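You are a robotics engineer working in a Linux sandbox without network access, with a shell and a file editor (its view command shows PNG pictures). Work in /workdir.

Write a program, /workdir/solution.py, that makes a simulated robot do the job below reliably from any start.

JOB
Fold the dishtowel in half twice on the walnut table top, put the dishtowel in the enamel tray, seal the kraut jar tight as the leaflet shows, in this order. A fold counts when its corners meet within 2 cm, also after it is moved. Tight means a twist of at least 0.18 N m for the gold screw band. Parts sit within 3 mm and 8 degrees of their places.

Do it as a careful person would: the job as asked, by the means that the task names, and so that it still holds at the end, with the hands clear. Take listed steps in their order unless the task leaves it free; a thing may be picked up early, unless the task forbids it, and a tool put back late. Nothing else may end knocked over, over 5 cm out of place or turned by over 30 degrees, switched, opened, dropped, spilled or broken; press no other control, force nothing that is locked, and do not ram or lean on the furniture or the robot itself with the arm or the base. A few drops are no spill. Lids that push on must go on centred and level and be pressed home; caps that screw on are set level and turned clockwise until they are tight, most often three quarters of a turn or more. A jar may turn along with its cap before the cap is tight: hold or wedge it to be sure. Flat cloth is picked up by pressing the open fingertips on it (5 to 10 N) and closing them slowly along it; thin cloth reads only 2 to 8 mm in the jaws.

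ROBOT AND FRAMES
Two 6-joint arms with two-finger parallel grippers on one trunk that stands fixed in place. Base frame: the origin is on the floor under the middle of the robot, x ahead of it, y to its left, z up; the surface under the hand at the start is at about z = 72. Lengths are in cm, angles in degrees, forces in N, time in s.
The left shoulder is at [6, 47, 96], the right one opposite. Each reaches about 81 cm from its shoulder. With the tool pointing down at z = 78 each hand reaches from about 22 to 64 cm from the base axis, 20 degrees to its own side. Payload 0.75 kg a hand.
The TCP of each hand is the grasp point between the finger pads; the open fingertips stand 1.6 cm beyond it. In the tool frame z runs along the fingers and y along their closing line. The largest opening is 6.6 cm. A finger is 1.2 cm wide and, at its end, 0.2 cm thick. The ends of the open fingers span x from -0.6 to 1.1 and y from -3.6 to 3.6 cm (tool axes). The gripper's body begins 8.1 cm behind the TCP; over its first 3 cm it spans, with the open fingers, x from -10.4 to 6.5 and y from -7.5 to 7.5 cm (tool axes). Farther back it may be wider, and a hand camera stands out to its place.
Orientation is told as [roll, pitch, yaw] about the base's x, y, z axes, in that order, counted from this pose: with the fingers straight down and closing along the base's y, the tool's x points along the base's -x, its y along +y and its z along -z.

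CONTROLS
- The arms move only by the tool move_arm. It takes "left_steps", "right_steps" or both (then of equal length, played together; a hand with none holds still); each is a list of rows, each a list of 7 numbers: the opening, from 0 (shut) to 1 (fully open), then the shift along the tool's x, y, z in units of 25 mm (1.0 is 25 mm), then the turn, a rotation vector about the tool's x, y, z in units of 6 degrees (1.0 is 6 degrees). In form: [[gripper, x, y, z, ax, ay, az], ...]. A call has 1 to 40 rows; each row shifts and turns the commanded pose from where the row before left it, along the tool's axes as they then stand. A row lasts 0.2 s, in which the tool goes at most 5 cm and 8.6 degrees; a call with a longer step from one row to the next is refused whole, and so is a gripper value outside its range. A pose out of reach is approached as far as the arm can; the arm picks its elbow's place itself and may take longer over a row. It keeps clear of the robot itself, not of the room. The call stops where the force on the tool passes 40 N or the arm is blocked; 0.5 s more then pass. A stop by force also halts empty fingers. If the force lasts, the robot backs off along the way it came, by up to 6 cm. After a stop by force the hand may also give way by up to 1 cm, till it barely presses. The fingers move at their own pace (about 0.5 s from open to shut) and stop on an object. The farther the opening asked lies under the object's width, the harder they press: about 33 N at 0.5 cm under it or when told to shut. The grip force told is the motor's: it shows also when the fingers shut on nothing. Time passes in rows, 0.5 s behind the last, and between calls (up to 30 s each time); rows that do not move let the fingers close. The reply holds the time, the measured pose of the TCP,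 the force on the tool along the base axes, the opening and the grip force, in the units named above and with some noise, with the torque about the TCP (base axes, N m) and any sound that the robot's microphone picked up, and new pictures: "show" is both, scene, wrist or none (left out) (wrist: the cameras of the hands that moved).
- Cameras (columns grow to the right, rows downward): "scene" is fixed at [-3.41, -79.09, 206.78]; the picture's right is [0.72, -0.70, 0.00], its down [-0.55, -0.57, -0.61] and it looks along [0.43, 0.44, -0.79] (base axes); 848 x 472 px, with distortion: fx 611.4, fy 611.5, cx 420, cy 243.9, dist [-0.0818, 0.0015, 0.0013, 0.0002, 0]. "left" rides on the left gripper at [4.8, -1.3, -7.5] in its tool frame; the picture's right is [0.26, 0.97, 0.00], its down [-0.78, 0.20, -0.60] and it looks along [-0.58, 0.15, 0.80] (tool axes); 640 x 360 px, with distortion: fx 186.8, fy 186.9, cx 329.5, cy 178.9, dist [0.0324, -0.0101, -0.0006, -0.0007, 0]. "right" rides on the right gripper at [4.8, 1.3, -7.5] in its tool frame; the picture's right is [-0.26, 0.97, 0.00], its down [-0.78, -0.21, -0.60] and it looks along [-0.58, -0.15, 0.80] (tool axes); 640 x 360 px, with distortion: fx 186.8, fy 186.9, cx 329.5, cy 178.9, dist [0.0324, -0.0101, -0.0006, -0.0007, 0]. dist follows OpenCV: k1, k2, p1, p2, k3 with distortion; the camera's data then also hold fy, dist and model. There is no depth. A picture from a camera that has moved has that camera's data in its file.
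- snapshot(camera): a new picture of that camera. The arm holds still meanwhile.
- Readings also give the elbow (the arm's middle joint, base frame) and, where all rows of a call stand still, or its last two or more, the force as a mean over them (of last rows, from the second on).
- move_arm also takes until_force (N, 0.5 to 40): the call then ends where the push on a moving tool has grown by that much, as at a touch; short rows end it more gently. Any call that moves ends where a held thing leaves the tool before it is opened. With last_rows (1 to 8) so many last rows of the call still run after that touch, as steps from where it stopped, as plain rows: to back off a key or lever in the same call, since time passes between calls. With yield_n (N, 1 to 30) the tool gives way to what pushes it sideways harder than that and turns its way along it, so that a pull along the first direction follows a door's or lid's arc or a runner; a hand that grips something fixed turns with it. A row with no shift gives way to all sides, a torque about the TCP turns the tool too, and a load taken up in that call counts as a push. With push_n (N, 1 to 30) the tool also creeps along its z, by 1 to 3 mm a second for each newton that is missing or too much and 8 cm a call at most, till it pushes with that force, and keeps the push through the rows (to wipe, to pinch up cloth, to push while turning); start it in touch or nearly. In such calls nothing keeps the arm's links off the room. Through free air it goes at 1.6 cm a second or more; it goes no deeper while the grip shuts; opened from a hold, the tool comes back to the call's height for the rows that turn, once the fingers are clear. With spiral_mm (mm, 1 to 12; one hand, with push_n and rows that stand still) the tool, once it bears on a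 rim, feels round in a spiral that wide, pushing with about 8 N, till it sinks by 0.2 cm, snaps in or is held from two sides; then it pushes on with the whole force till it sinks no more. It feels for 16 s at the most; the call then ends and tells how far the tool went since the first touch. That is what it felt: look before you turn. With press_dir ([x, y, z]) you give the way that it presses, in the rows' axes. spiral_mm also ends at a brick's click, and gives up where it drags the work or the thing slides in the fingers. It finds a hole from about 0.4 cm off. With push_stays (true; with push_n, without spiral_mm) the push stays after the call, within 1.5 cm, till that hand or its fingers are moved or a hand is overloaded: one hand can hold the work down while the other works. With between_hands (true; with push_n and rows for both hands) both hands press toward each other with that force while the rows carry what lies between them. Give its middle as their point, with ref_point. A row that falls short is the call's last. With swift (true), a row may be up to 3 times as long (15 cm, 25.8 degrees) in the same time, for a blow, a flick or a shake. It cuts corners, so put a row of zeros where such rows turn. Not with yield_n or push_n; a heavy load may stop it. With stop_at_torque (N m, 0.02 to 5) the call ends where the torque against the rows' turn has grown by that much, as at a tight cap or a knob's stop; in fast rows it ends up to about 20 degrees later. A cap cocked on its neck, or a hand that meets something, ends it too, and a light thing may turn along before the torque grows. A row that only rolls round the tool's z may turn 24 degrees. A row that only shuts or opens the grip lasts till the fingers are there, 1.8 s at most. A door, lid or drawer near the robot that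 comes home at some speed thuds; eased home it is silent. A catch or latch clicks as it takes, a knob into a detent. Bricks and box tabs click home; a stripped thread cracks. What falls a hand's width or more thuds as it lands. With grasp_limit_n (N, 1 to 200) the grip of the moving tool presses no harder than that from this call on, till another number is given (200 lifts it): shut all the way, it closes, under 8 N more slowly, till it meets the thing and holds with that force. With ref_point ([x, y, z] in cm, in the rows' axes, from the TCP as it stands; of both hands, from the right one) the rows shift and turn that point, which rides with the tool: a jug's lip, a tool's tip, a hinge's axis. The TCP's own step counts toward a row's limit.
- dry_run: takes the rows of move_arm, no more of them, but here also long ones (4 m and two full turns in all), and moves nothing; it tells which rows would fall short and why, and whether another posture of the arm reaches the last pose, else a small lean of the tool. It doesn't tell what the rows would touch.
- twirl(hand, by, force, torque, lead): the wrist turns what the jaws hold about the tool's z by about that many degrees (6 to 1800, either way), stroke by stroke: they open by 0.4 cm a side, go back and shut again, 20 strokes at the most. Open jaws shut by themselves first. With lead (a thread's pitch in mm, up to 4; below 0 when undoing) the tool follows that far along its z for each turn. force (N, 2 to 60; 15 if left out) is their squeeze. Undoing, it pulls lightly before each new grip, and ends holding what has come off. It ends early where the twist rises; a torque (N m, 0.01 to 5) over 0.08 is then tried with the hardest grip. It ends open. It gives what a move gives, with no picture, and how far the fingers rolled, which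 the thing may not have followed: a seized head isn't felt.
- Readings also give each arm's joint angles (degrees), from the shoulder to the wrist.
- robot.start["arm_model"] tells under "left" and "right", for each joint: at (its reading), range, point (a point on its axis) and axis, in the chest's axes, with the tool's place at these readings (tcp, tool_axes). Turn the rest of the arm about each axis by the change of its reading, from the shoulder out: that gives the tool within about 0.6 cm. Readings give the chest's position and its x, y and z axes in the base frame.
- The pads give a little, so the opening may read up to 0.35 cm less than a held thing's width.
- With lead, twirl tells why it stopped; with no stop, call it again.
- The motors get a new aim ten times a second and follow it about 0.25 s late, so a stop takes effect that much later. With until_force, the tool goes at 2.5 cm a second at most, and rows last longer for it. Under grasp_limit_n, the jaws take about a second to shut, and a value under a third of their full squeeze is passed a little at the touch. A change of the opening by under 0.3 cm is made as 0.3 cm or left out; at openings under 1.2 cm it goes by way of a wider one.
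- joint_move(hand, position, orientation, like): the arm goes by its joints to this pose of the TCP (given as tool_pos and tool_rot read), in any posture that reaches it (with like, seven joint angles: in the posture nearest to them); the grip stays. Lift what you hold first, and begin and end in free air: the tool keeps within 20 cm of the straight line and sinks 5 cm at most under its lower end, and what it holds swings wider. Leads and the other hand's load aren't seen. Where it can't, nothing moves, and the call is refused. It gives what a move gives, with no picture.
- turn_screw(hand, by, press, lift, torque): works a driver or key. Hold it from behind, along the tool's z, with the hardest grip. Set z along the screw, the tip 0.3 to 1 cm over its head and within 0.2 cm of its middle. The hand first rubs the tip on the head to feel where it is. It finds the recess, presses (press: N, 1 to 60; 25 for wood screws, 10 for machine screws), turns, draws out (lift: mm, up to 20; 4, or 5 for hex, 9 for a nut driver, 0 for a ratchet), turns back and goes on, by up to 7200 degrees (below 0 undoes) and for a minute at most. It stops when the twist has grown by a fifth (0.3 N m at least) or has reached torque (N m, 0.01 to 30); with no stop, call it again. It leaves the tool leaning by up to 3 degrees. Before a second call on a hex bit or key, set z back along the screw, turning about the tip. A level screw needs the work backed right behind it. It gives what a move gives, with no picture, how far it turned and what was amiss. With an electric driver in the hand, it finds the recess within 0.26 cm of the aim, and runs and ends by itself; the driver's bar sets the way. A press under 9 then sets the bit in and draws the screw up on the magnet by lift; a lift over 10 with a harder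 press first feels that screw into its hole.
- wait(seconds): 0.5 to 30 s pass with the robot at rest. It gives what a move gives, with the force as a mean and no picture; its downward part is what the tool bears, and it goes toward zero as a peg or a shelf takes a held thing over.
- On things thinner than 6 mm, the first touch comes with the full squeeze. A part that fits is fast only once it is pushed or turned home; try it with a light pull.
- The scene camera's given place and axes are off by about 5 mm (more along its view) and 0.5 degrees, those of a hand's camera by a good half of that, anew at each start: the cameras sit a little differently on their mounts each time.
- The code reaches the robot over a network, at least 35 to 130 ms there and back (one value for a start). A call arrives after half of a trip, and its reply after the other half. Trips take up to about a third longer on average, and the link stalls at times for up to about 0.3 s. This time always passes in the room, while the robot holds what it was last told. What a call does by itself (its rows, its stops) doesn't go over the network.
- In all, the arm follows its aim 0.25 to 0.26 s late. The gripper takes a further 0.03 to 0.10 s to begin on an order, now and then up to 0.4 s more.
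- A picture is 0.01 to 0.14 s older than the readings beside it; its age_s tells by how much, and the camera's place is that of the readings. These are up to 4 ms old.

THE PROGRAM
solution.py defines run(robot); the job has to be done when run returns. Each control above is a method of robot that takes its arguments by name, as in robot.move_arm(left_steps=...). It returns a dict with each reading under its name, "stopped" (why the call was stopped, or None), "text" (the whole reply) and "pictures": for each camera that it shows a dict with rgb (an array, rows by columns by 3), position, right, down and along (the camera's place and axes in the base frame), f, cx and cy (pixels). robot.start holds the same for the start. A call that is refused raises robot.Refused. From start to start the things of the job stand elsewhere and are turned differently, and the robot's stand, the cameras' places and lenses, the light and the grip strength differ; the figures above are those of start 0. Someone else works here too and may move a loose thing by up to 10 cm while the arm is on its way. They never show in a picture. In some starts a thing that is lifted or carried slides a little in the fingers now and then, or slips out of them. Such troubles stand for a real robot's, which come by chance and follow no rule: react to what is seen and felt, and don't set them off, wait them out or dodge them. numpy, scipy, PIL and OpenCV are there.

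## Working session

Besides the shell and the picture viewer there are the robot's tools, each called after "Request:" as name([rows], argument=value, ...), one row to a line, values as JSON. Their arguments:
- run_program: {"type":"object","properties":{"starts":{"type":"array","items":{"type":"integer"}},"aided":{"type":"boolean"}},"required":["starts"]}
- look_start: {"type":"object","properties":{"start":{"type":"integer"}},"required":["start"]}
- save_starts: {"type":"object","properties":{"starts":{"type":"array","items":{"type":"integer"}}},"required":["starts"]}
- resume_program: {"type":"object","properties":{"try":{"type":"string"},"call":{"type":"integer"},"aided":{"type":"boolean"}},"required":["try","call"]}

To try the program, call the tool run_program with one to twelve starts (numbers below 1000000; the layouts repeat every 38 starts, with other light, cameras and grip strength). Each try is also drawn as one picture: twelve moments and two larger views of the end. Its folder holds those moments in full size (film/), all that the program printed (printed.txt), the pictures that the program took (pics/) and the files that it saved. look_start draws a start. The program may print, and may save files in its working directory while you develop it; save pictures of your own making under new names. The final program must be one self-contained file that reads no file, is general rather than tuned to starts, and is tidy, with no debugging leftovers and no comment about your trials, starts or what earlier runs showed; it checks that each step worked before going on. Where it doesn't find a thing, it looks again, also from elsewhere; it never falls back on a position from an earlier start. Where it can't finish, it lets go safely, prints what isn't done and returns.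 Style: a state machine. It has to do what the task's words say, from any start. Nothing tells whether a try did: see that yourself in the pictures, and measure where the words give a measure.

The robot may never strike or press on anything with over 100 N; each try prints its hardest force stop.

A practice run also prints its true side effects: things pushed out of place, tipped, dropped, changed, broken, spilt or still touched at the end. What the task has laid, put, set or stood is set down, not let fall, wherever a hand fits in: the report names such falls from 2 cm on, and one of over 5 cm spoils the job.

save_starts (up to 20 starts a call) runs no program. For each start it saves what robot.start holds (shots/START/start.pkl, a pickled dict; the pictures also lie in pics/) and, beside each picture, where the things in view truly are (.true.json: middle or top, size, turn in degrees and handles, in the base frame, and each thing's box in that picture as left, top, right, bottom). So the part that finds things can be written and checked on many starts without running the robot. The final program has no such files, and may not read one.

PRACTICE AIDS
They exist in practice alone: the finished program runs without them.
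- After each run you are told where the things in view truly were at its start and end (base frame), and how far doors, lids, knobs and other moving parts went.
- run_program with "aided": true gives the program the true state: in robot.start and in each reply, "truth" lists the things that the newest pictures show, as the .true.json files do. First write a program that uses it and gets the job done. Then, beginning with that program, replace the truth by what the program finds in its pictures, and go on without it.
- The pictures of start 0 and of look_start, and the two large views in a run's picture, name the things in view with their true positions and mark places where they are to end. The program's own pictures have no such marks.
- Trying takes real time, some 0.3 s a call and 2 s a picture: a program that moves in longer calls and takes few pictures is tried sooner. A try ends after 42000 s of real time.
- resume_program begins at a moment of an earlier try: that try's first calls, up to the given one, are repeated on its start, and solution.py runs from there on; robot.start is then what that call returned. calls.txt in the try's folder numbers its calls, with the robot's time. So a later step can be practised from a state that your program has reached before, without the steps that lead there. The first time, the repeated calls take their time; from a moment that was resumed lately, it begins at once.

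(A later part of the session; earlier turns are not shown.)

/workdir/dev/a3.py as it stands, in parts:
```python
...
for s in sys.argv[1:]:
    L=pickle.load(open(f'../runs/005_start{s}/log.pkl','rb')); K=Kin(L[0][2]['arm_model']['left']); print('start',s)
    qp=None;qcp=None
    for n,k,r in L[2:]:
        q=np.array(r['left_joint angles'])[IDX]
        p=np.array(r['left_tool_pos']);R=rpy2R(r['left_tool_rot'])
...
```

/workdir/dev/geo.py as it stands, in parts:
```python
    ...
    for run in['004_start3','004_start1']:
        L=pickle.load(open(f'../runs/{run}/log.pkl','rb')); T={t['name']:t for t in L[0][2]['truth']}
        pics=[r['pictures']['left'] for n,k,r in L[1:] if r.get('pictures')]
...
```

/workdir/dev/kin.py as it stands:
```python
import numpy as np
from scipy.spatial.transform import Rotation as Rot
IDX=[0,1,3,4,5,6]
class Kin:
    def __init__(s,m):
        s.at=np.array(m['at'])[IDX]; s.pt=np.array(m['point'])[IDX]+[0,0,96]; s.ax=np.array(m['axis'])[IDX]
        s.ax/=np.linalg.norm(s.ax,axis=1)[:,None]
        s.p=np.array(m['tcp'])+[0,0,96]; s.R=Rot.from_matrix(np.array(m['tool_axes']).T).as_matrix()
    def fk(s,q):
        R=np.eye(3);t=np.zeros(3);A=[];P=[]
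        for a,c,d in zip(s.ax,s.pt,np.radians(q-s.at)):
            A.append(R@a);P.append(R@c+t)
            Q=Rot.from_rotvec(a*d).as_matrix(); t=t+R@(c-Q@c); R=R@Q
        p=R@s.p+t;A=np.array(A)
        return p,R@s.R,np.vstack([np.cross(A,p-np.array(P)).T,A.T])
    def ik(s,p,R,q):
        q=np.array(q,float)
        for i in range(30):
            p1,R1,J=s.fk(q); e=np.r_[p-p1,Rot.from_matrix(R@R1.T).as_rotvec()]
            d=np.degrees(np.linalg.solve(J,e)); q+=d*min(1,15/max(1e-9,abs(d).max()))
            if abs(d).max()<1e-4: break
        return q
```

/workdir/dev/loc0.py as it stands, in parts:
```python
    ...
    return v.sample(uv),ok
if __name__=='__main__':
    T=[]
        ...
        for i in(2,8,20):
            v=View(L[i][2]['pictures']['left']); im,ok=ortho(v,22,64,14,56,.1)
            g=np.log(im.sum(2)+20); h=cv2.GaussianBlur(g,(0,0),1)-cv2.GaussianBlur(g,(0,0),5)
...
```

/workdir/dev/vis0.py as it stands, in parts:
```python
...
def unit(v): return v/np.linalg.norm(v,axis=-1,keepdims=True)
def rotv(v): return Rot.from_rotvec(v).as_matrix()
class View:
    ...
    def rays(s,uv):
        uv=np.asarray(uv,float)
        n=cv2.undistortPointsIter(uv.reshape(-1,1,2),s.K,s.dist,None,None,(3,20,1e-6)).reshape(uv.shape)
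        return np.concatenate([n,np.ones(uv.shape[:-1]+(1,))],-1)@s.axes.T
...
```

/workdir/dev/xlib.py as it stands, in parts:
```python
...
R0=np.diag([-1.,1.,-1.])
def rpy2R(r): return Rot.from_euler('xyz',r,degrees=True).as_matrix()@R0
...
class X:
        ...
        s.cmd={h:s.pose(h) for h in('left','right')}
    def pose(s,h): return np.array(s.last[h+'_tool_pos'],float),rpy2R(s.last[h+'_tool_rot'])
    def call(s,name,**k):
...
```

View /workdir/v/a.png

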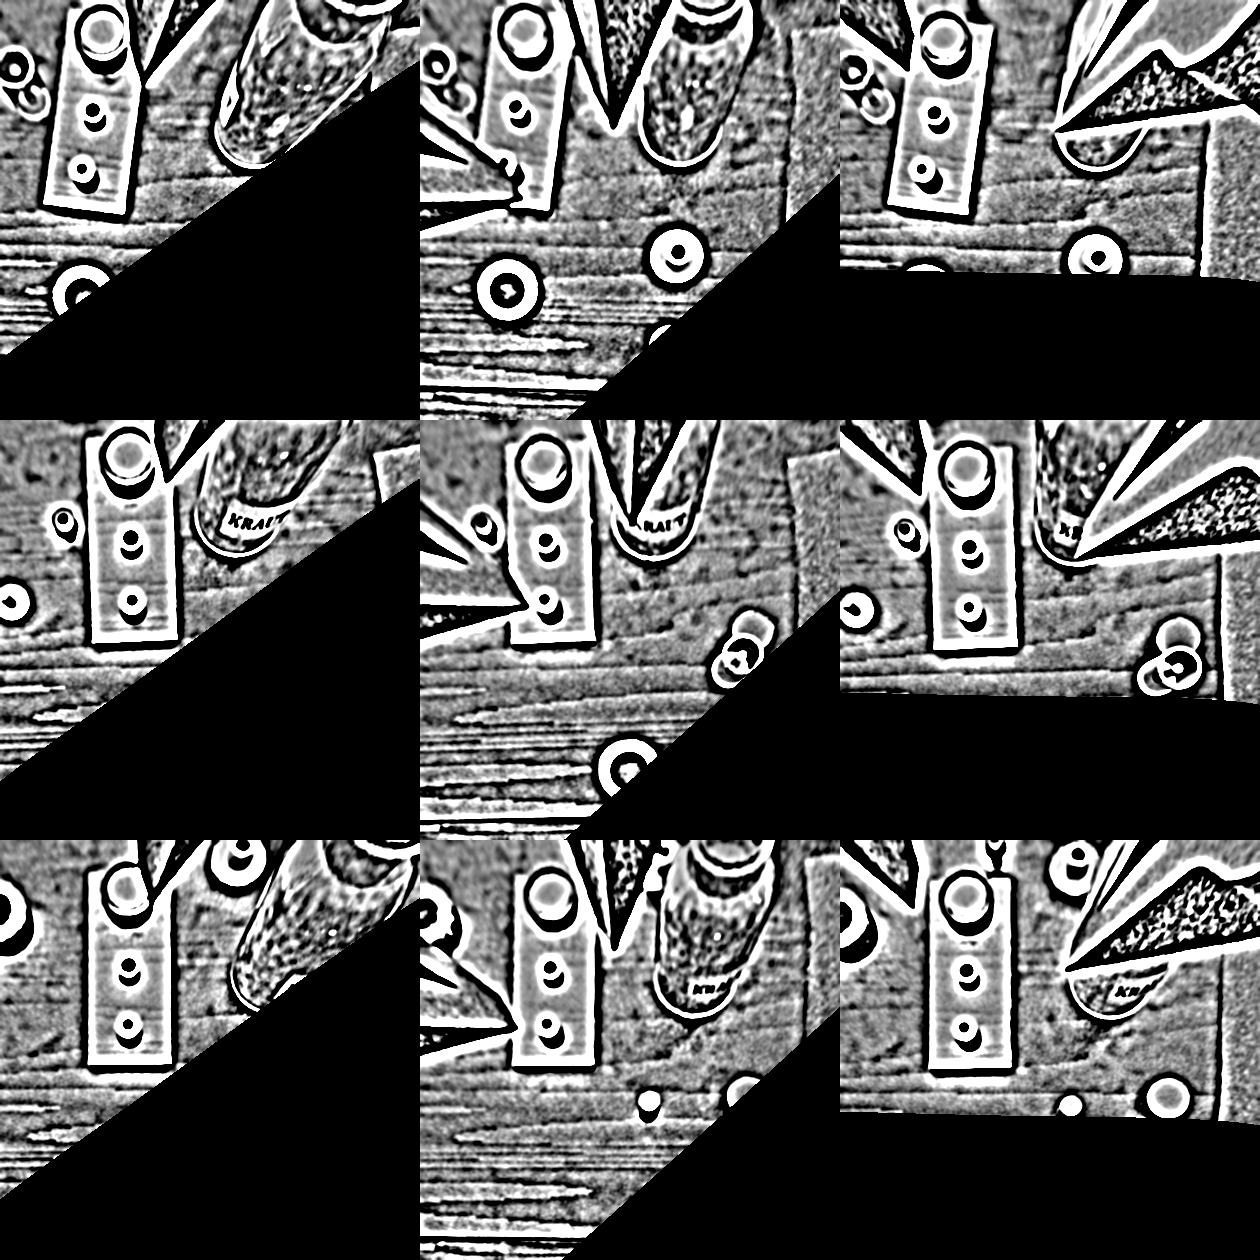

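```bash
cd /workdir/dev; cat > sfm.py <<'E'
import pickle,sys,time
from vis0 import *
import scipy.sparse as sp, scipy.sparse.linalg as spl
def skew(v):
    z=np.zeros(v.shape[:-1]); return np.stack([np.stack([z,-v[...,2],v[...,1]],-1),np.stack([v[...,2],z,-v[...,0]],-1),np.stack([-v[...,1],v[...,0],z],-1)],-2)
def load(run):
    L=pickle.load(open(f'../runs/{run}/log.pkl','rb')); V=[]
    sift=cv2.SIFT_create(1500,3,.015,15)
    for i,(n,k,r) in enumerate(L):
        for h,p in (r.get('pictures') or {}).items():
            if h=='scene' or i==0: continue
            v=View(p); v.h=h; v.r=r; v.i=i; v.eye0=v.eye.copy(); v.axes0=v.axes.copy()
            g=cv2.cvtColor(v.rgb,cv2.COLOR_RGB2GRAY); g=(255*(g/255.)**.6).astype(np.uint8)
            kp,d=sift.detectAndCompute(g,None); v.uv=np.array([q.pt for q in kp]); v.d=np.sqrt(d/d.sum(1,keepdims=True))
            v.n=unit(v.rays(v.uv)@v.axes); v.sz=np.array([q.size for q in kp]); del v.img; V.append(v)
    return L,V
def match(a,b,tol):
    s=a.d@b.d.T; j=s.argmax(1); i=np.arange(len(j)); s1=s[i,j]; ok=s.argmax(0)[j]==i; s[i,j]=0; s2=s.max(1)
    ok&=(1-s1)<.65*(1-s2); i=i[ok];j=j[ok]
    ok=np.linalg.norm(a.uv[i]-b.uv[j],axis=1)>2 if a.h==b.h else np.ones(len(i),bool)
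    ra=a.n[i]@a.axes.T;rb=b.n[j]@b.axes.T; t=unit(b.eye-a.eye)
    e=abs((np.cross(ra,rb))@t)/np.maximum(np.linalg.norm(np.cross(ra,t),axis=1),.05); ok&=e<tol
    i=i[ok];j=j[ok]
    if len(i)<12: return i[:0],j[:0]
    E,m=cv2.findEssentialMat(a.n[i,:2]/a.n[i,2:],b.n[j,:2]/b.n[j,2:],np.eye(3),cv2.RANSAC,.999,.005)
    m=m.ravel()>0
    return (i[m],j[m]) if m.sum()>=10 else (i[:0],j[:0])
def tracks(V):
    off=np.cumsum([0]+[len(v.uv) for v in V]); A=[];B=[]
    for a in range(len(V)):
        for b in range(a):
            if V[a].axes[:,2]@V[b].axes[:,2]<.5: continue
            i,j=match(V[a],V[b],.15); A+=list(i+off[a]);B+=list(j+off[b])
    n,lab=sp.csgraph.connected_components(sp.coo_matrix((np.ones(len(A)),(A,B)),(off[-1],)*2),directed=False)
    cam=np.repeat(np.arange(len(V)),np.diff(off)); N=np.vstack([v.n for v in V]); cnt=np.bincount(lab); ok=cnt[lab]>=3
    uv=np.vstack([v.uv for v in V]); col=np.vstack([v.rgb[v.uv[:,1].astype(int),v.uv[:,0].astype(int)] for v in V])
    return cam[ok],np.unique(lab[ok],return_inverse=True)[1],N[ok],col[ok]
def ba(V,cam,pt,N,its=40,plane=None,X=None):
    C=np.array([v.eye for v in V]);R=np.array([v.axes for v in V]);C0=np.array([v.eye0 for v in V]);R0=np.array([v.axes0 for v in V])
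    n=pt.max()+1;m=len(V)
    if X is None:
        d=np.einsum('nij,nj->ni',R[cam],N); P=np.eye(3)-d[:,:,None]*d[:,None]+1e-4*np.eye(3)
        A=np.zeros((n,3,3));b=np.zeros((n,3));np.add.at(A,pt,P);np.add.at(b,pt,np.einsum('nij,nj->ni',P,C[cam]+60*d)); X=np.linalg.solve(A,b[...,None])[...,0]
    for it in range(its):
        sg=max(.002,.03*.8**it) if plane is None else .002
        D=X[pt]-C[cam];r=np.linalg.norm(D,axis=1);u=D/r[:,None];d=np.einsum('nij,nj->ni',R[cam],N)
        e=u-d; w=np.sqrt(1/(1+(e**2).sum(1)/sg**2))/.002; w=w/np.sqrt(1+(e**2).sum(1)/(3*sg)**2)
        JX=(np.eye(3)-u[:,:,None]*u[:,None])/r[:,None,None]*w[:,None,None]; JC=np.concatenate([-JX,skew(d)*w[:,None,None]],2); e=e*w[:,None]
        Hp=np.zeros((n,3,3));gp=np.zeros((n,3));np.add.at(Hp,pt,JX.transpose(0,2,1)@JX);np.add.at(gp,pt,np.einsum('nij,ni->nj',JX,e))
        if plane is not None:
            wz=plane/.05**2/(1+((X[:,2]-72)/.15)**2)**2; Hp[:,2,2]+=wz; gp[:,2]+=wz*(X[:,2]-72)
        Hp+=np.eye(3)/(np.linalg.norm(X-C.mean(0),axis=1)[:,None,None]*.3)**2
        Hc=np.zeros((m,6,6));gc=np.zeros((m,6));np.add.at(Hc,cam,JC.transpose(0,2,1)@JC);np.add.at(gc,cam,np.einsum('nij,ni->nj',JC,e))
        pr=1/np.array([1.,1,1,.05,.05,.05])**2; Hc+=np.diag(pr); gc+=pr*np.c_[C-C0,Rot.from_matrix(R@R0.transpose(0,2,1)).as_rotvec()]
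        W=JC.transpose(0,2,1)@JX
        ii=(cam[:,None,None]*6+np.arange(6)[None,:,None])+0*np.arange(3);jj=(pt[:,None,None]*3+np.arange(3))+0*np.arange(6)[None,:,None]
        W=sp.csr_matrix((W.ravel(),(ii.ravel(),jj.ravel())),(6*m,3*n)); Hi=sp.bsr_matrix((np.linalg.inv(Hp),np.arange(n),np.arange(n+1))).tocsr()
        WH=W@Hi; S=sp.block_diag(list(Hc)).toarray()-(WH@W.T).toarray()
        dc=-np.linalg.solve(S,gc.ravel()-WH@gp.ravel()); dX=-(Hi@(gp.ravel()+W.T@dc)).reshape(-1,3); dc=dc.reshape(-1,6)
        X=X+dX;C=C+dc[:,:3];R=Rot.from_rotvec(dc[:,3:]).as_matrix()@R
    for v,c,q in zip(V,C,R): v.eye=c;v.axes=q
    e=np.linalg.norm(u-d,axis=1); cov=np.sqrt(np.diag(np.linalg.inv(S))).reshape(-1,6)
    return X,e,np.sqrt(np.linalg.inv(Hp)[:,2,2])
if __name__=='__main__':
  for run in sys.argv[1:]:
    t=time.time();L,V=load(run); cam,pt,N,col=tracks(V); print(len(cam),pt.max(),time.time()-t)
    X,e,sz=ba(V,cam,pt,N); print('inl',(e<.004).mean(),np.median(e)*187,time.time()-t)
    c=np.zeros((len(X),3));np.add.at(c,pt,col); c/=c.sum(1,keepdims=True)+1
    cand=(abs(X[:,2]-72)<3)&(X[:,0]>25)&(X[:,0]<70)&(sz<.5)&(((c[:,0]>.4)&(c[:,1]<.33))|(c[:,0]<.25))
    A=np.c_[X[cand,:2]-[45,0],np.ones(cand.sum())];z=X[cand,2];w=np.ones(len(z))
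    for i in range(30): k=np.linalg.lstsq(A*w[:,None],z*w,rcond=None)[0]; w=1/(1+((A@k-z)/max(.15,.9**i))**2)
    print('plane',cand.sum(),(w>.5).sum(),k)
    Q=rotv([-k[1],k[0],0]); f=lambda p:(p-[45,0,k[2]])@Q.T+[45,0,72]; X=f(X)
    for v in V: v.eye=f(v.eye);v.axes=Q@v.axes
    X,e,sz=ba(V,cam,pt,N,20,cand*1.,X); print('inl',(e<.004).mean(),(cand&(abs(X[:,2]-72)<.1)).sum())
    out=[dict(h=v.h,i=v.i,q=np.array(v.r[v.h+'_joint angles']),p=v.r[v.h+'_tool_pos'],rot=v.r[v.h+'_tool_rot'],eye=v.eye,axes=v.axes,eye0=v.eye0,axes0=v.axes0,n=int(((cam==j)&(e<.004)).sum())) for j,v in enumerate(V)]
    pickle.dump((out,L[0][2]['arm_model']),open(f'../runs/{run}/poses.pkl','wb'))
    if run==sys.argv[1]:
      for o in sorted(out,key=lambda o:o['h'])[:18]: print(o['h'][0],o['i'],o['n'],np.round(o['eye']-o['eye0'],2),np.round(Rot.from_matrix(o['axes']@o['axes0'].T).as_rotvec(degrees=True),2))
E
python sfm.py 008_start3 008_start5 008_start14
```

```text
20200 3862 39.891361951828
inl 0.7628217821782178 0.1708267298844052 42.81082844734192
plane 248 131 [-1.29652403e-02 -1.05239969e-02  7.16581991e+01]
inl 0.7610891089108911 202
l 1 212 [ 0.65 -0.33  0.35] [1.08 0.75 0.85]
l 2 191 [ 0.64 -0.33  0.36] [1.04 0.8  0.79]
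l 3 205 [ 0.59 -0.27  0.39] [1.01 0.73 0.83]
l 4 252 [ 0.69 -0.45  0.33] [1.72 1.16 1.17]
l 5 244 [ 0.7  -0.42  0.36] [1.72 1.17 1.05]
l 6 251 [ 0.7  -0.42  0.37] [1.77 1.1  1.11]
l 7 368 [ 0.55 -0.13  0.53] [1.13 1.16 0.9 ]
l 8 340 [ 0.55 -0.12  0.53] [1.16 0.94 0.99]
l 9 331 [ 0.57 -0.08  0.55] [1.2  0.92 1.05]
l 10 190 [ 0.07 -0.02  0.56] [2.67 0.31 1.53]
l 11 172 [ 0.04 -0.06  0.56] [2.66 0.23 1.73]
l 12 180 [ 0.02 -0.07  0.53] [2.63 0.15 1.77]
l 13 151 [0.13 0.31 0.38] [1.14 0.19 1.  ]
l 14 177 [0.11 0.22 0.4 ] [1.1  0.24 0.99]
l 15 161 [0.07 0.18 0.36] [1.1  0.14 1.01]
l 16 405 [ 0.43 -0.24  0.44] [1.93 0.26 1.44]
l 17 388 [ 0.5  -0.29  0.47] [1.99 0.41 1.5 ]
l 18 378 [ 0.48 -0.3   0.45] [1.98 0.38 1.48]
19305 3821 29.989653825759888
inl 0.7925925925925926 0.17090891901358352 32.58076524734497
plane 411 240 [2.84878140e-02 2.11269696e-03 7.24578759e+01]
inl 0.7906759906759907 375
19130 3473 41.47575521469116
inl 0.7105070569785676 0.21632370239348517 44.521145820617676
plane 132 44 [-5.81113911e-03  6.94523664e-03  7.15164833e+01]
inl 0.7101934134866702 102
```

```bash
cd /workdir/dev; cat > reg.py <<'E'
import pickle,sys,numpy as np
from kin import *
np.set_printoptions(precision=2,suppress=True,linewidth=170)
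def axes_pts(K,q):
    p,R,J=K.fk(q); return p,R,J
for run in sys.argv[1:]:
    out,am=pickle.load(open(f'../runs/{run}/poses.pkl','rb'))
    for h in('left','right'):
        K=Kin(am[h]); O=[o for o in out if o['h']==h and o['n']>40]; Y=[];B={k:[] for k in('off','mount','base','sag','play','dir','scale','sin')}; qp=None
        for o in O:
            q=o['q'][IDX]; p,R,J=K.fk(q); e=o['eye0']; J=J.copy(); J[:3]+=np.cross(J[3:].T,e-p).T
            Y.append(np.r_[o['eye']-e,Rot.from_matrix(o['axes']@o['axes0'].T).as_rotvec()])
            d=np.radians(1); B['off'].append(J*d)
            B['mount'].append(np.block([[R,np.zeros((3,3))],[np.zeros((3,3)),R*d]]))
            M=np.eye(6); M[3:,3:]*=d; M[:3,3:]=np.cross(np.eye(3),e-[45,0,72]).T*d; B['base'].append(M)
            B['scale'].append(np.r_[e-[45,0,72],0,0,0][:,None]*.01)
            Jc=J.copy(); Jc[:3]+=np.cross(J[3:].T,p-11*R[:,2]-e).T; tau=-Jc[2]/np.array([1,40,40,5,5,1]); 
            B['sag'].append((J*tau*d)[:,1:5]); B['play'].append((J*np.tanh(tau*10)*d)[:,3:5])
            B['sin'].append(np.hstack([J*np.sin(np.radians(q))*d,J*np.cos(np.radians(q))*d]))
            B['dir'].append(J*(np.sign(q-qp) if qp is not None else 0)*d); qp=q
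        Y=np.array(Y);w=np.array([1,1,1,20,20,20.])
        for ks in(['base'],['base','scale','off','mount'],['base','scale','off','mount','dir'],['base','scale','off','mount','dir','sag'],['base','scale','off','mount','dir','sag','play'],['base','scale','off','mount','dir','sin']):
            A=np.concatenate([np.array(B[k]) for k in ks],2); Aw=(A*w[:,None]).reshape(-1,A.shape[2]); lam=np.concatenate([np.full(B[k][0].shape[1],.1 if k=='mount' else .03) for k in ks])
            x=np.linalg.solve(Aw.T@Aw+np.diag(lam**2),Aw.T@(Y*w).ravel()); r=Y-A@x
            print(run[4:],h[0],'+'.join(ks[3:]).ljust(20),r[:,:3].std(0)*10,np.degrees(r[:,3:].std(0)))
            if ks[-1]=='sag':
                i=0;s=''
                for k in ks: n=B[k][0].shape[1]; s+=f' {k}{x[i:i+n]}'; i+=n
                print('      ',s)
E
python reg.py 008_start3 008_start5 008_start14
```

```text
start3 l                      [2.71 2.47 2.  ] [0.48 0.37 0.27]
start3 l mount                [0.18 0.14 0.27] [0.03 0.03 0.03]
start3 l mount+dir            [0.18 0.14 0.27] [0.03 0.03 0.02]
start3 l mount+dir+sag        [0.17 0.14 0.26] [0.03 0.03 0.02]
        base[-0.02  0.13 -0.62  0.17  0.78 -0.65] scale[0.35] off[ 0.57 -0.5  -0.55 -2.05  1.1   3.1 ] mount[ 0.33 -0.42 -0.3  -0.15 -0.16 -0.25] dir[-0.01  0.    0.   -0.   -0.01 -0.01] sag[ 0.15 -0.06  0.01  0.14]
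start3 l mount+dir+sag+play   [0.17 0.14 0.26] [0.03 0.03 0.02]
start3 l mount+dir+sin        [0.16 0.13 0.26] [0.02 0.03 0.02]
start3 r                      [3.13 3.01 1.77] [0.28 0.25 0.15]
start3 r mount                [0.21 0.23 0.36] [0.04 0.05 0.04]
start3 r mount+dir            [0.2  0.22 0.35] [0.04 0.05 0.04]
start3 r mount+dir+sag        [0.19 0.22 0.35] [0.04 0.06 0.04]
        base[-0.27  0.28  0.38 -0.   -0.25 -0.33] scale[0.33] off[ 0.08  0.73 -0.07 -0.76 -1.18 -2.34] mount[ 0.19  0.01  0.19  0.23 -0.11 -0.21] dir[-0.01  0.01 -0.    0.02  0.01 -0.  ] sag[-0.11 -0.07 -0.04 -0.  ]
start3 r mount+dir+sag+play   [0.19 0.22 0.35] [0.04 0.05 0.04]
start3 r mount+dir+sin        [0.18 0.2  0.34] [0.04 0.05 0.04]
start5 l                      [1.97 1.51 1.48] [0.16 0.34 0.22]
start5 l mount                [0.2  0.15 0.23] [0.02 0.03 0.04]
start5 l mount+dir            [0.2  0.14 0.23] [0.02 0.03 0.04]
start5 l mount+dir+sag        [0.17 0.14 0.22] [0.02 0.04 0.03]
        base[-0.29 -0.14 -0.25  0.15  0.2  -0.27] scale[-0.02] off[ 0.6  -0.48  0.06 -1.79  0.47 -0.18] mount[ 0.04  0.23  0.45 -0.12  0.3  -0.  ] dir[ 0.01 -0.   -0.01  0.    0.01  0.01] sag[0.12 0.02 0.02 0.17]
start5 l mount+dir+sag+play   [0.18 0.14 0.21] [0.02 0.03 0.03]
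start5 l mount+dir+sin        [0.14 0.12 0.19] [0.02 0.03 0.03]
start5 r                      [2.27 1.66 2.79] [0.96 0.32 0.4 ]
start5 r mount                [0.5  0.73 1.34] [0.08 0.18 0.09]
start5 r mount+dir            [0.5  0.74 1.33] [0.08 0.17 0.09]
start5 r mount+dir+sag        [0.5  0.71 1.3 ] [0.09 0.16 0.08]
        base[-0.02 -0.44 -0.    0.05  0.39 -0.37] scale[-1.44] off[-0.65  0.78 -1.37  1.83  3.51 -2.02] mount[-0.19  0.05 -0.26 -0.17 -0.29 -0.25] dir[ 0.   -0.03 -0.03  0.02 -0.04  0.02] sag[ 0.08 -0.    0.1  -0.42]
start5 r mount+dir+sag+play   [0.5  0.71 1.3 ] [0.09 0.15 0.08]
start5 r mount+dir+sin        [0.5  0.7  1.29] [0.1  0.13 0.08]
start14 l                      [0.93 2.17 1.85] [0.43 0.32 0.38]
start14 l mount                [0.26 0.33 0.35] [0.05 0.04 0.03]
start14 l mount+dir            [0.25 0.32 0.34] [0.05 0.04 0.03]
start14 l mount+dir+sag        [0.25 0.32 0.34] [0.05 0.04 0.03]
        base[-0.04 -0.46  0.13 -0.02  0.85 -0.13] scale[0.85] off[ 0.47 -0.23  0.85 -2.15 -0.91  1.75] mount[ 0.38 -0.18  0.26 -0.19 -0.36 -0.15] dir[ 0.    0.   -0.    0.01  0.02 -0.  ] sag[ 0.13 -0.28  0.09  0.15]
start14 l mount+dir+sag+play   [0.25 0.32 0.34] [0.05 0.04 0.02]
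start14 l mount+dir+sin        [0.23 0.31 0.33] [0.05 0.04 0.03]
start14 r                      [2.   2.93 3.19] [0.48 0.29 0.18]
start14 r mount                [0.62 0.51 1.99] [0.07 0.24 0.09]
start14 r mount+dir            [0.61 0.5  1.96] [0.08 0.23 0.09]
start14 r mount+dir+sag        [0.57 0.5  1.92] [0.09 0.25 0.09]
        base[-0.76 -0.58  0.44 -0.19  0.84  0.19] scale[-1.25] off[ 0.42  1.28 -1.67 -1.62 -1.17  1.96] mount[ 0.53  0.13 -0.72 -0.18 -0.02  0.17] dir[ 0.   -0.01 -0.06 -0.   -0.07  0.01] sag[ 0.15  0.9   0.04 -0.39]
start14 r mount+dir+sag+play   [0.56 0.51 1.91] [0.08 0.22 0.07]
start14 r mount+dir+sin        [0.61 0.47 1.91] [0.09 0.19 0.06]
```

```bash
cd /workdir/dev
cat > fr.py <<'E'
import pickle,sys,numpy as np
from kin import *
np.set_printoptions(precision=3,suppress=True,linewidth=170)
R0=np.diag([-1.,1.,-1.]); rpy2R=lambda r:Rot.from_euler('xyz',r,degrees=True).as_matrix()@R0
for run in sys.argv[1:]:
    L=pickle.load(open(f'../runs/{run}/log.pkl','rb'))
    if run==sys.argv[1]:
        print({k:v for k,v in L[5][2]['pictures']['left'].items() if k!='rgb'}); print(L[0][2]['arm_model']['left']); print(L[5][2]['text'][:900])
    for h in('left','right'):
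        K=Kin(L[0][2]['arm_model'][h]); D=[];qp=None;res=[]
        for n,k,r in L[1:]:
            q0=np.array(r[h+'_joint angles'])[IDX]; p=np.array(r[h+'_tool_pos']);R=rpy2R(r[h+'_tool_rot'])
            q=K.ik(p,R,q0); res.append(q-q0); c=K.ik(*r['cmd'][h],q); J=K.fk(q)[2].copy(); J[:3]/=100
            tau=J.T@np.r_[r[h+'_wrist_force'],r[h+'_wrist_torque']]
            Jc=J[:3]+np.cross(J[3:].T,-.11*R[:,2]).T
            if qp is not None: D.append([c-q,tau,q-qp,-Jc[2]*100])
            qp=q
        D=np.array(D); print(run,h,'ik-q',np.mean(res,0),np.std(res,0))
        for j in range(6):
            l,t,d,g=D[:,:,j].T; k=np.polyfit(l,t,1); s=f'  j{j} K {k[0]:.3f} t0 {k[1]:.2f} sd {np.std(t-np.polyval(k,l)):.3f}'
            for sg in(1,-1):
                m=d*sg>.5
                if m.sum()>3:
                    kk=np.polyfit(g[m],l[m],1) if g.std()>.1 else [0,l[m].mean()]
                    s+=f' | {sg:+d}: {l[m].mean():.2f} sd {l[m].std():.2f}; {kk[0]:.3f}*g{kk[1]:+.2f} sd {np.std(l[m]-np.polyval(kk,g[m])):.2f}'
            print(s,f'g {g.min():.0f}..{g.max():.0f}')
E
python fr.py 008_start3 008_start5
```

```text
{'position': array([43.04, 34.86, 99.54]), 'right': array([-0.743,  0.639, -0.2  ]), 'down': array([0.456, 0.701, 0.548]), 'along': array([ 0.49 ,  0.316, -0.812]), 'f': 186.8, 'cx': 329.5, 'cy': 178.9, 'fy': 186.9, 'dist': array([ 0.032, -0.01 , -0.001, -0.001,  0.   ]), 'model': 'radial', 'age_s': 0.092}
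{'at': [17.44, 10.51, 0.0, 87.85, -0.07, 82.36, 17.3], 'range': [[-175.0, 175.0], [-104.0, 70.0], [0.0, 0.0], [2.0, 178.0], [-175.0, 175.0], [-105.0, 126.0], [-175.0, 175.0]], 'point': [[6.0, 47.0, -4.8], [6.0, 47.0, 0.0], [6.0, 47.0, 0.0], [16.8, 43.6, 28.41], [35.68, 37.67, 25.51], [45.12, 34.71, 24.05], [45.0, 34.76, 13.58]], 'axis': [[0.0, 0.0, -1.0], [0.2998, 0.954, 0.0], [0.0, 0.0, 0.0], [0.2998, 0.954, 0.0], [-0.9439, 0.2966, 0.1453], [0.3, 0.954, 0.0012], [0.0115, -0.0049, 0.9999]], 'slides': [False, False, False, False, False, False, False], 'tcp': [44.9, 34.8, 4.08], 'tool_axes': [[-0.9999, 0.0018, 0.0107], [0.0019, 1.0, 0.0049], [-0.0107, 0.0049, -0.9999]]}
time_s: 8.1
left_tool_pos: [47.2, 37.4, 92.02]
left_tool_rot: [-11.8, -0.5, 34.3]
left_wrist_force: [14.7, -1.7, -0.4]
left_mean force: [13.87, -1.64, -0.77]
left_wrist_torque: [0.14, 0.32, -0.14]
left_gripper_width: 6.59
left_grip_force: 0.1
left_joint angles: [9.3, 11.9, 0.0, 102.8, 9.8, 57.2, 38.7]
left_elbow: [17.9, 45.09, 124.11]
right_tool_pos: [39.4, -18.64, 94.08]
right_tool_rot: [-5.8, -13.3, 21.9]
right_wrist_force: [10.1, 9.3, -1.7]
right_mean force: [9.93, 8.9, -1.46]
right_wrist_torque: [0.35, -0.13, 0.07]
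right_gripper_width: 6.59
right_grip_force: 0.1
right_joint angles: [45.1, 12.3, 0.0, 98.4, -12.2, 59.9, 29.2]
right_elbow: [14.61, -38.3, 123.99]
left joints allow a turn about the tool's z of: [210.0, -130.0]
right joints allow a turn about the tool's z of: [140.0, -200.0]
chest position: [0.01, -0.01, 96.02]
chest axes: [[1.0, 0.0, 0.0], [0.0, 1.0, 0.0], [0.0, 0.0, 1.0]
008_start3 left ik-q [-0.009  0.002  0.004 -0.001 -0.004 -0.018] [0.036 0.041 0.051 0.058 0.055 0.068]
  j0 K -0.435 t0 -0.01 sd 0.411 | +1: 0.17 sd 0.21; 0.000*g+0.17 sd 0.21 | -1: -0.02 sd 0.12; 0.000*g-0.02 sd 0.12 g -0..-0
  j1 K 0.139 t0 0.72 sd 0.871 | +1: 0.65 sd 0.21; -0.018*g+1.34 sd 0.17 | -1: -0.79 sd 0.39; -0.072*g+1.42 sd 0.23 g 24..51
  j2 K -6.556 t0 -0.13 sd 2.422 | +1: 0.28 sd 0.26; -0.025*g+0.98 sd 0.25 | -1: -0.41 sd 0.26; 0.046*g-1.71 sd 0.25 g 25..31
  j3 K -0.067 t0 -0.07 sd 0.143 | +1: 0.13 sd 0.44; -0.459*g-0.08 sd 0.33 | -1: -0.16 sd 0.43; -0.389*g-0.07 sd 0.30 g -1..1
  j4 K 1.435 t0 0.16 sd 2.018 | +1: 0.32 sd 0.16; 0.039*g+0.29 sd 0.15 | -1: -0.12 sd 0.28; -0.071*g-0.00 sd 0.28 g -1..3
  j5 K 0.020 t0 -0.01 sd 0.050 | +1: 0.32 sd 0.39; 0.000*g+0.32 sd 0.39 | -1: 0.05 sd 0.30; 0.000*g+0.05 sd 0.30 g -0..0
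008_start3 right ik-q [ 0.007  0.01  -0.014  0.006  0.012 -0.003] [0.037 0.036 0.04  0.048 0.043 0.056]
  j0 K -0.700 t0 0.33 sd 0.279 | +1: 0.45 sd 0.18; 0.000*g+0.45 sd 0.18 | -1: 0.26 sd 0.17; 0.000*g+0.26 sd 0.17 g -0..-0
  j1 K 0.219 t0 0.47 sd 0.888 | +1: 0.87 sd 0.19; 0.017*g+0.20 sd 0.18 | -1: -0.85 sd 0.54; -0.051*g+1.12 sd 0.49 g 31..45
  j2 K -6.358 t0 -1.50 sd 1.960 | +1: 0.19 sd 0.25; -0.028*g+0.98 sd 0.24 | -1: -0.64 sd 0.26; -0.078*g+1.58 sd 0.22 g 26..31
  j3 K 0.100 t0 0.13 sd 0.135 | +1: -0.93 sd 0.27; 0.265*g-0.78 sd 0.24 | -1: -0.69 sd 0.14; 0.014*g-0.70 sd 0.14 g -1..2
  j4 K 1.983 t0 -0.34 sd 1.999 | +1: 0.25 sd 0.23; 0.061*g+0.18 sd 0.21 | -1: -0.15 sd 0.21; 0.031*g-0.19 sd 0.21 g -1..3
  j5 K -0.075 t0 0.05 sd 0.050 | +1: 0.92 sd 0.27; 0.000*g+0.92 sd 0.27 | -1: 0.65 sd 0.32; 0.000*g+0.65 sd 0.32 g -0..0
008_start5 left ik-q [-0.004  0.005  0.007  0.012 -0.02  -0.008] [0.04  0.046 0.058 0.054 0.058 0.055]
  j0 K -1.151 t0 0.06 sd 0.295 | +1: 0.18 sd 0.12; 0.000*g+0.18 sd 0.12 | -1: -0.23 sd 0.11; 0.000*g-0.23 sd 0.11 g -0..-0
  j1 K 0.181 t0 0.70 sd 0.950 | +1: 0.36 sd 0.12; -0.007*g+0.64 sd 0.11 | -1: -1.10 sd 0.38; -0.060*g+0.72 sd 0.27 g 24..51
  j2 K -7.020 t0 1.05 sd 1.382 | +1: 0.55 sd 0.19; -0.009*g+0.79 sd 0.19 | -1: -0.31 sd 0.18; -0.048*g+1.04 sd 0.18 g 25..31
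  j3 K -0.163 t0 -0.08 sd 0.213 | +1: -0.01 sd 0.37; -0.417*g-0.27 sd 0.23 | -1: -0.19 sd 0.24; -0.059*g-0.17 sd 0.23 g -1..1
  j4 K 2.833 t0 0.59 sd 1.796 | +1: 0.17 sd 0.15; -0.046*g+0.21 sd 0.13 | -1: -0.31 sd 0.15; 0.039*g-0.38 sd 0.15 g -1..3
  j5 K 0.033 t0 -0.01 sd 0.041 | +1: 0.26 sd 0.23; 0.000*g+0.26 sd 0.23 | -1: -0.11 sd 0.19; 0.000*g-0.11 sd 0.19 g -0..-0
008_start5 right ik-q [-0.009 -0.014  0.013 -0.01   0.004 -0.004] [0.034 0.035 0.051 0.041 0.043 0.057]
  j0 K -0.677 t0 0.20 sd 0.337 | +1: 0.37 sd 0.20; 0.000*g+0.37 sd 0.20 | -1: 0.22 sd 0.17; 0.000*g+0.22 sd 0.17 g -0..-0
  j1 K 0.476 t0 0.74 sd 0.973 | +1: 0.93 sd 0.30; -0.014*g+1.48 sd 0.30 | -1: -0.97 sd 0.47; -0.043*g+0.69 sd 0.43 g 31..45
  j2 K -7.651 t0 -2.28 sd 1.561 | +1: 0.21 sd 0.16; -0.049*g+1.59 sd 0.14 | -1: -0.79 sd 0.18; -0.023*g-0.13 sd 0.17 g 26..31
  j3 K -0.038 t0 -0.03 sd 0.154 | +1: -0.93 sd 0.30; 0.306*g-0.77 sd 0.26 | -1: -0.75 sd 0.41; 0.432*g-0.99 sd 0.26 g -1..2
  j4 K 4.103 t0 -0.64 sd 2.248 | +1: 0.29 sd 0.15; -0.076*g+0.37 sd 0.12 | -1: -0.06 sd 0.10; 0.012*g-0.08 sd 0.10 g -1..3
  j5 K -0.049 t0 0.03 sd 0.040 | +1: 0.66 sd 0.25; 0.000*g+0.66 sd 0.25 | -1: 0.61 sd 0.29; 0.000*g+0.61 sd 0.29 g -0..0
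```

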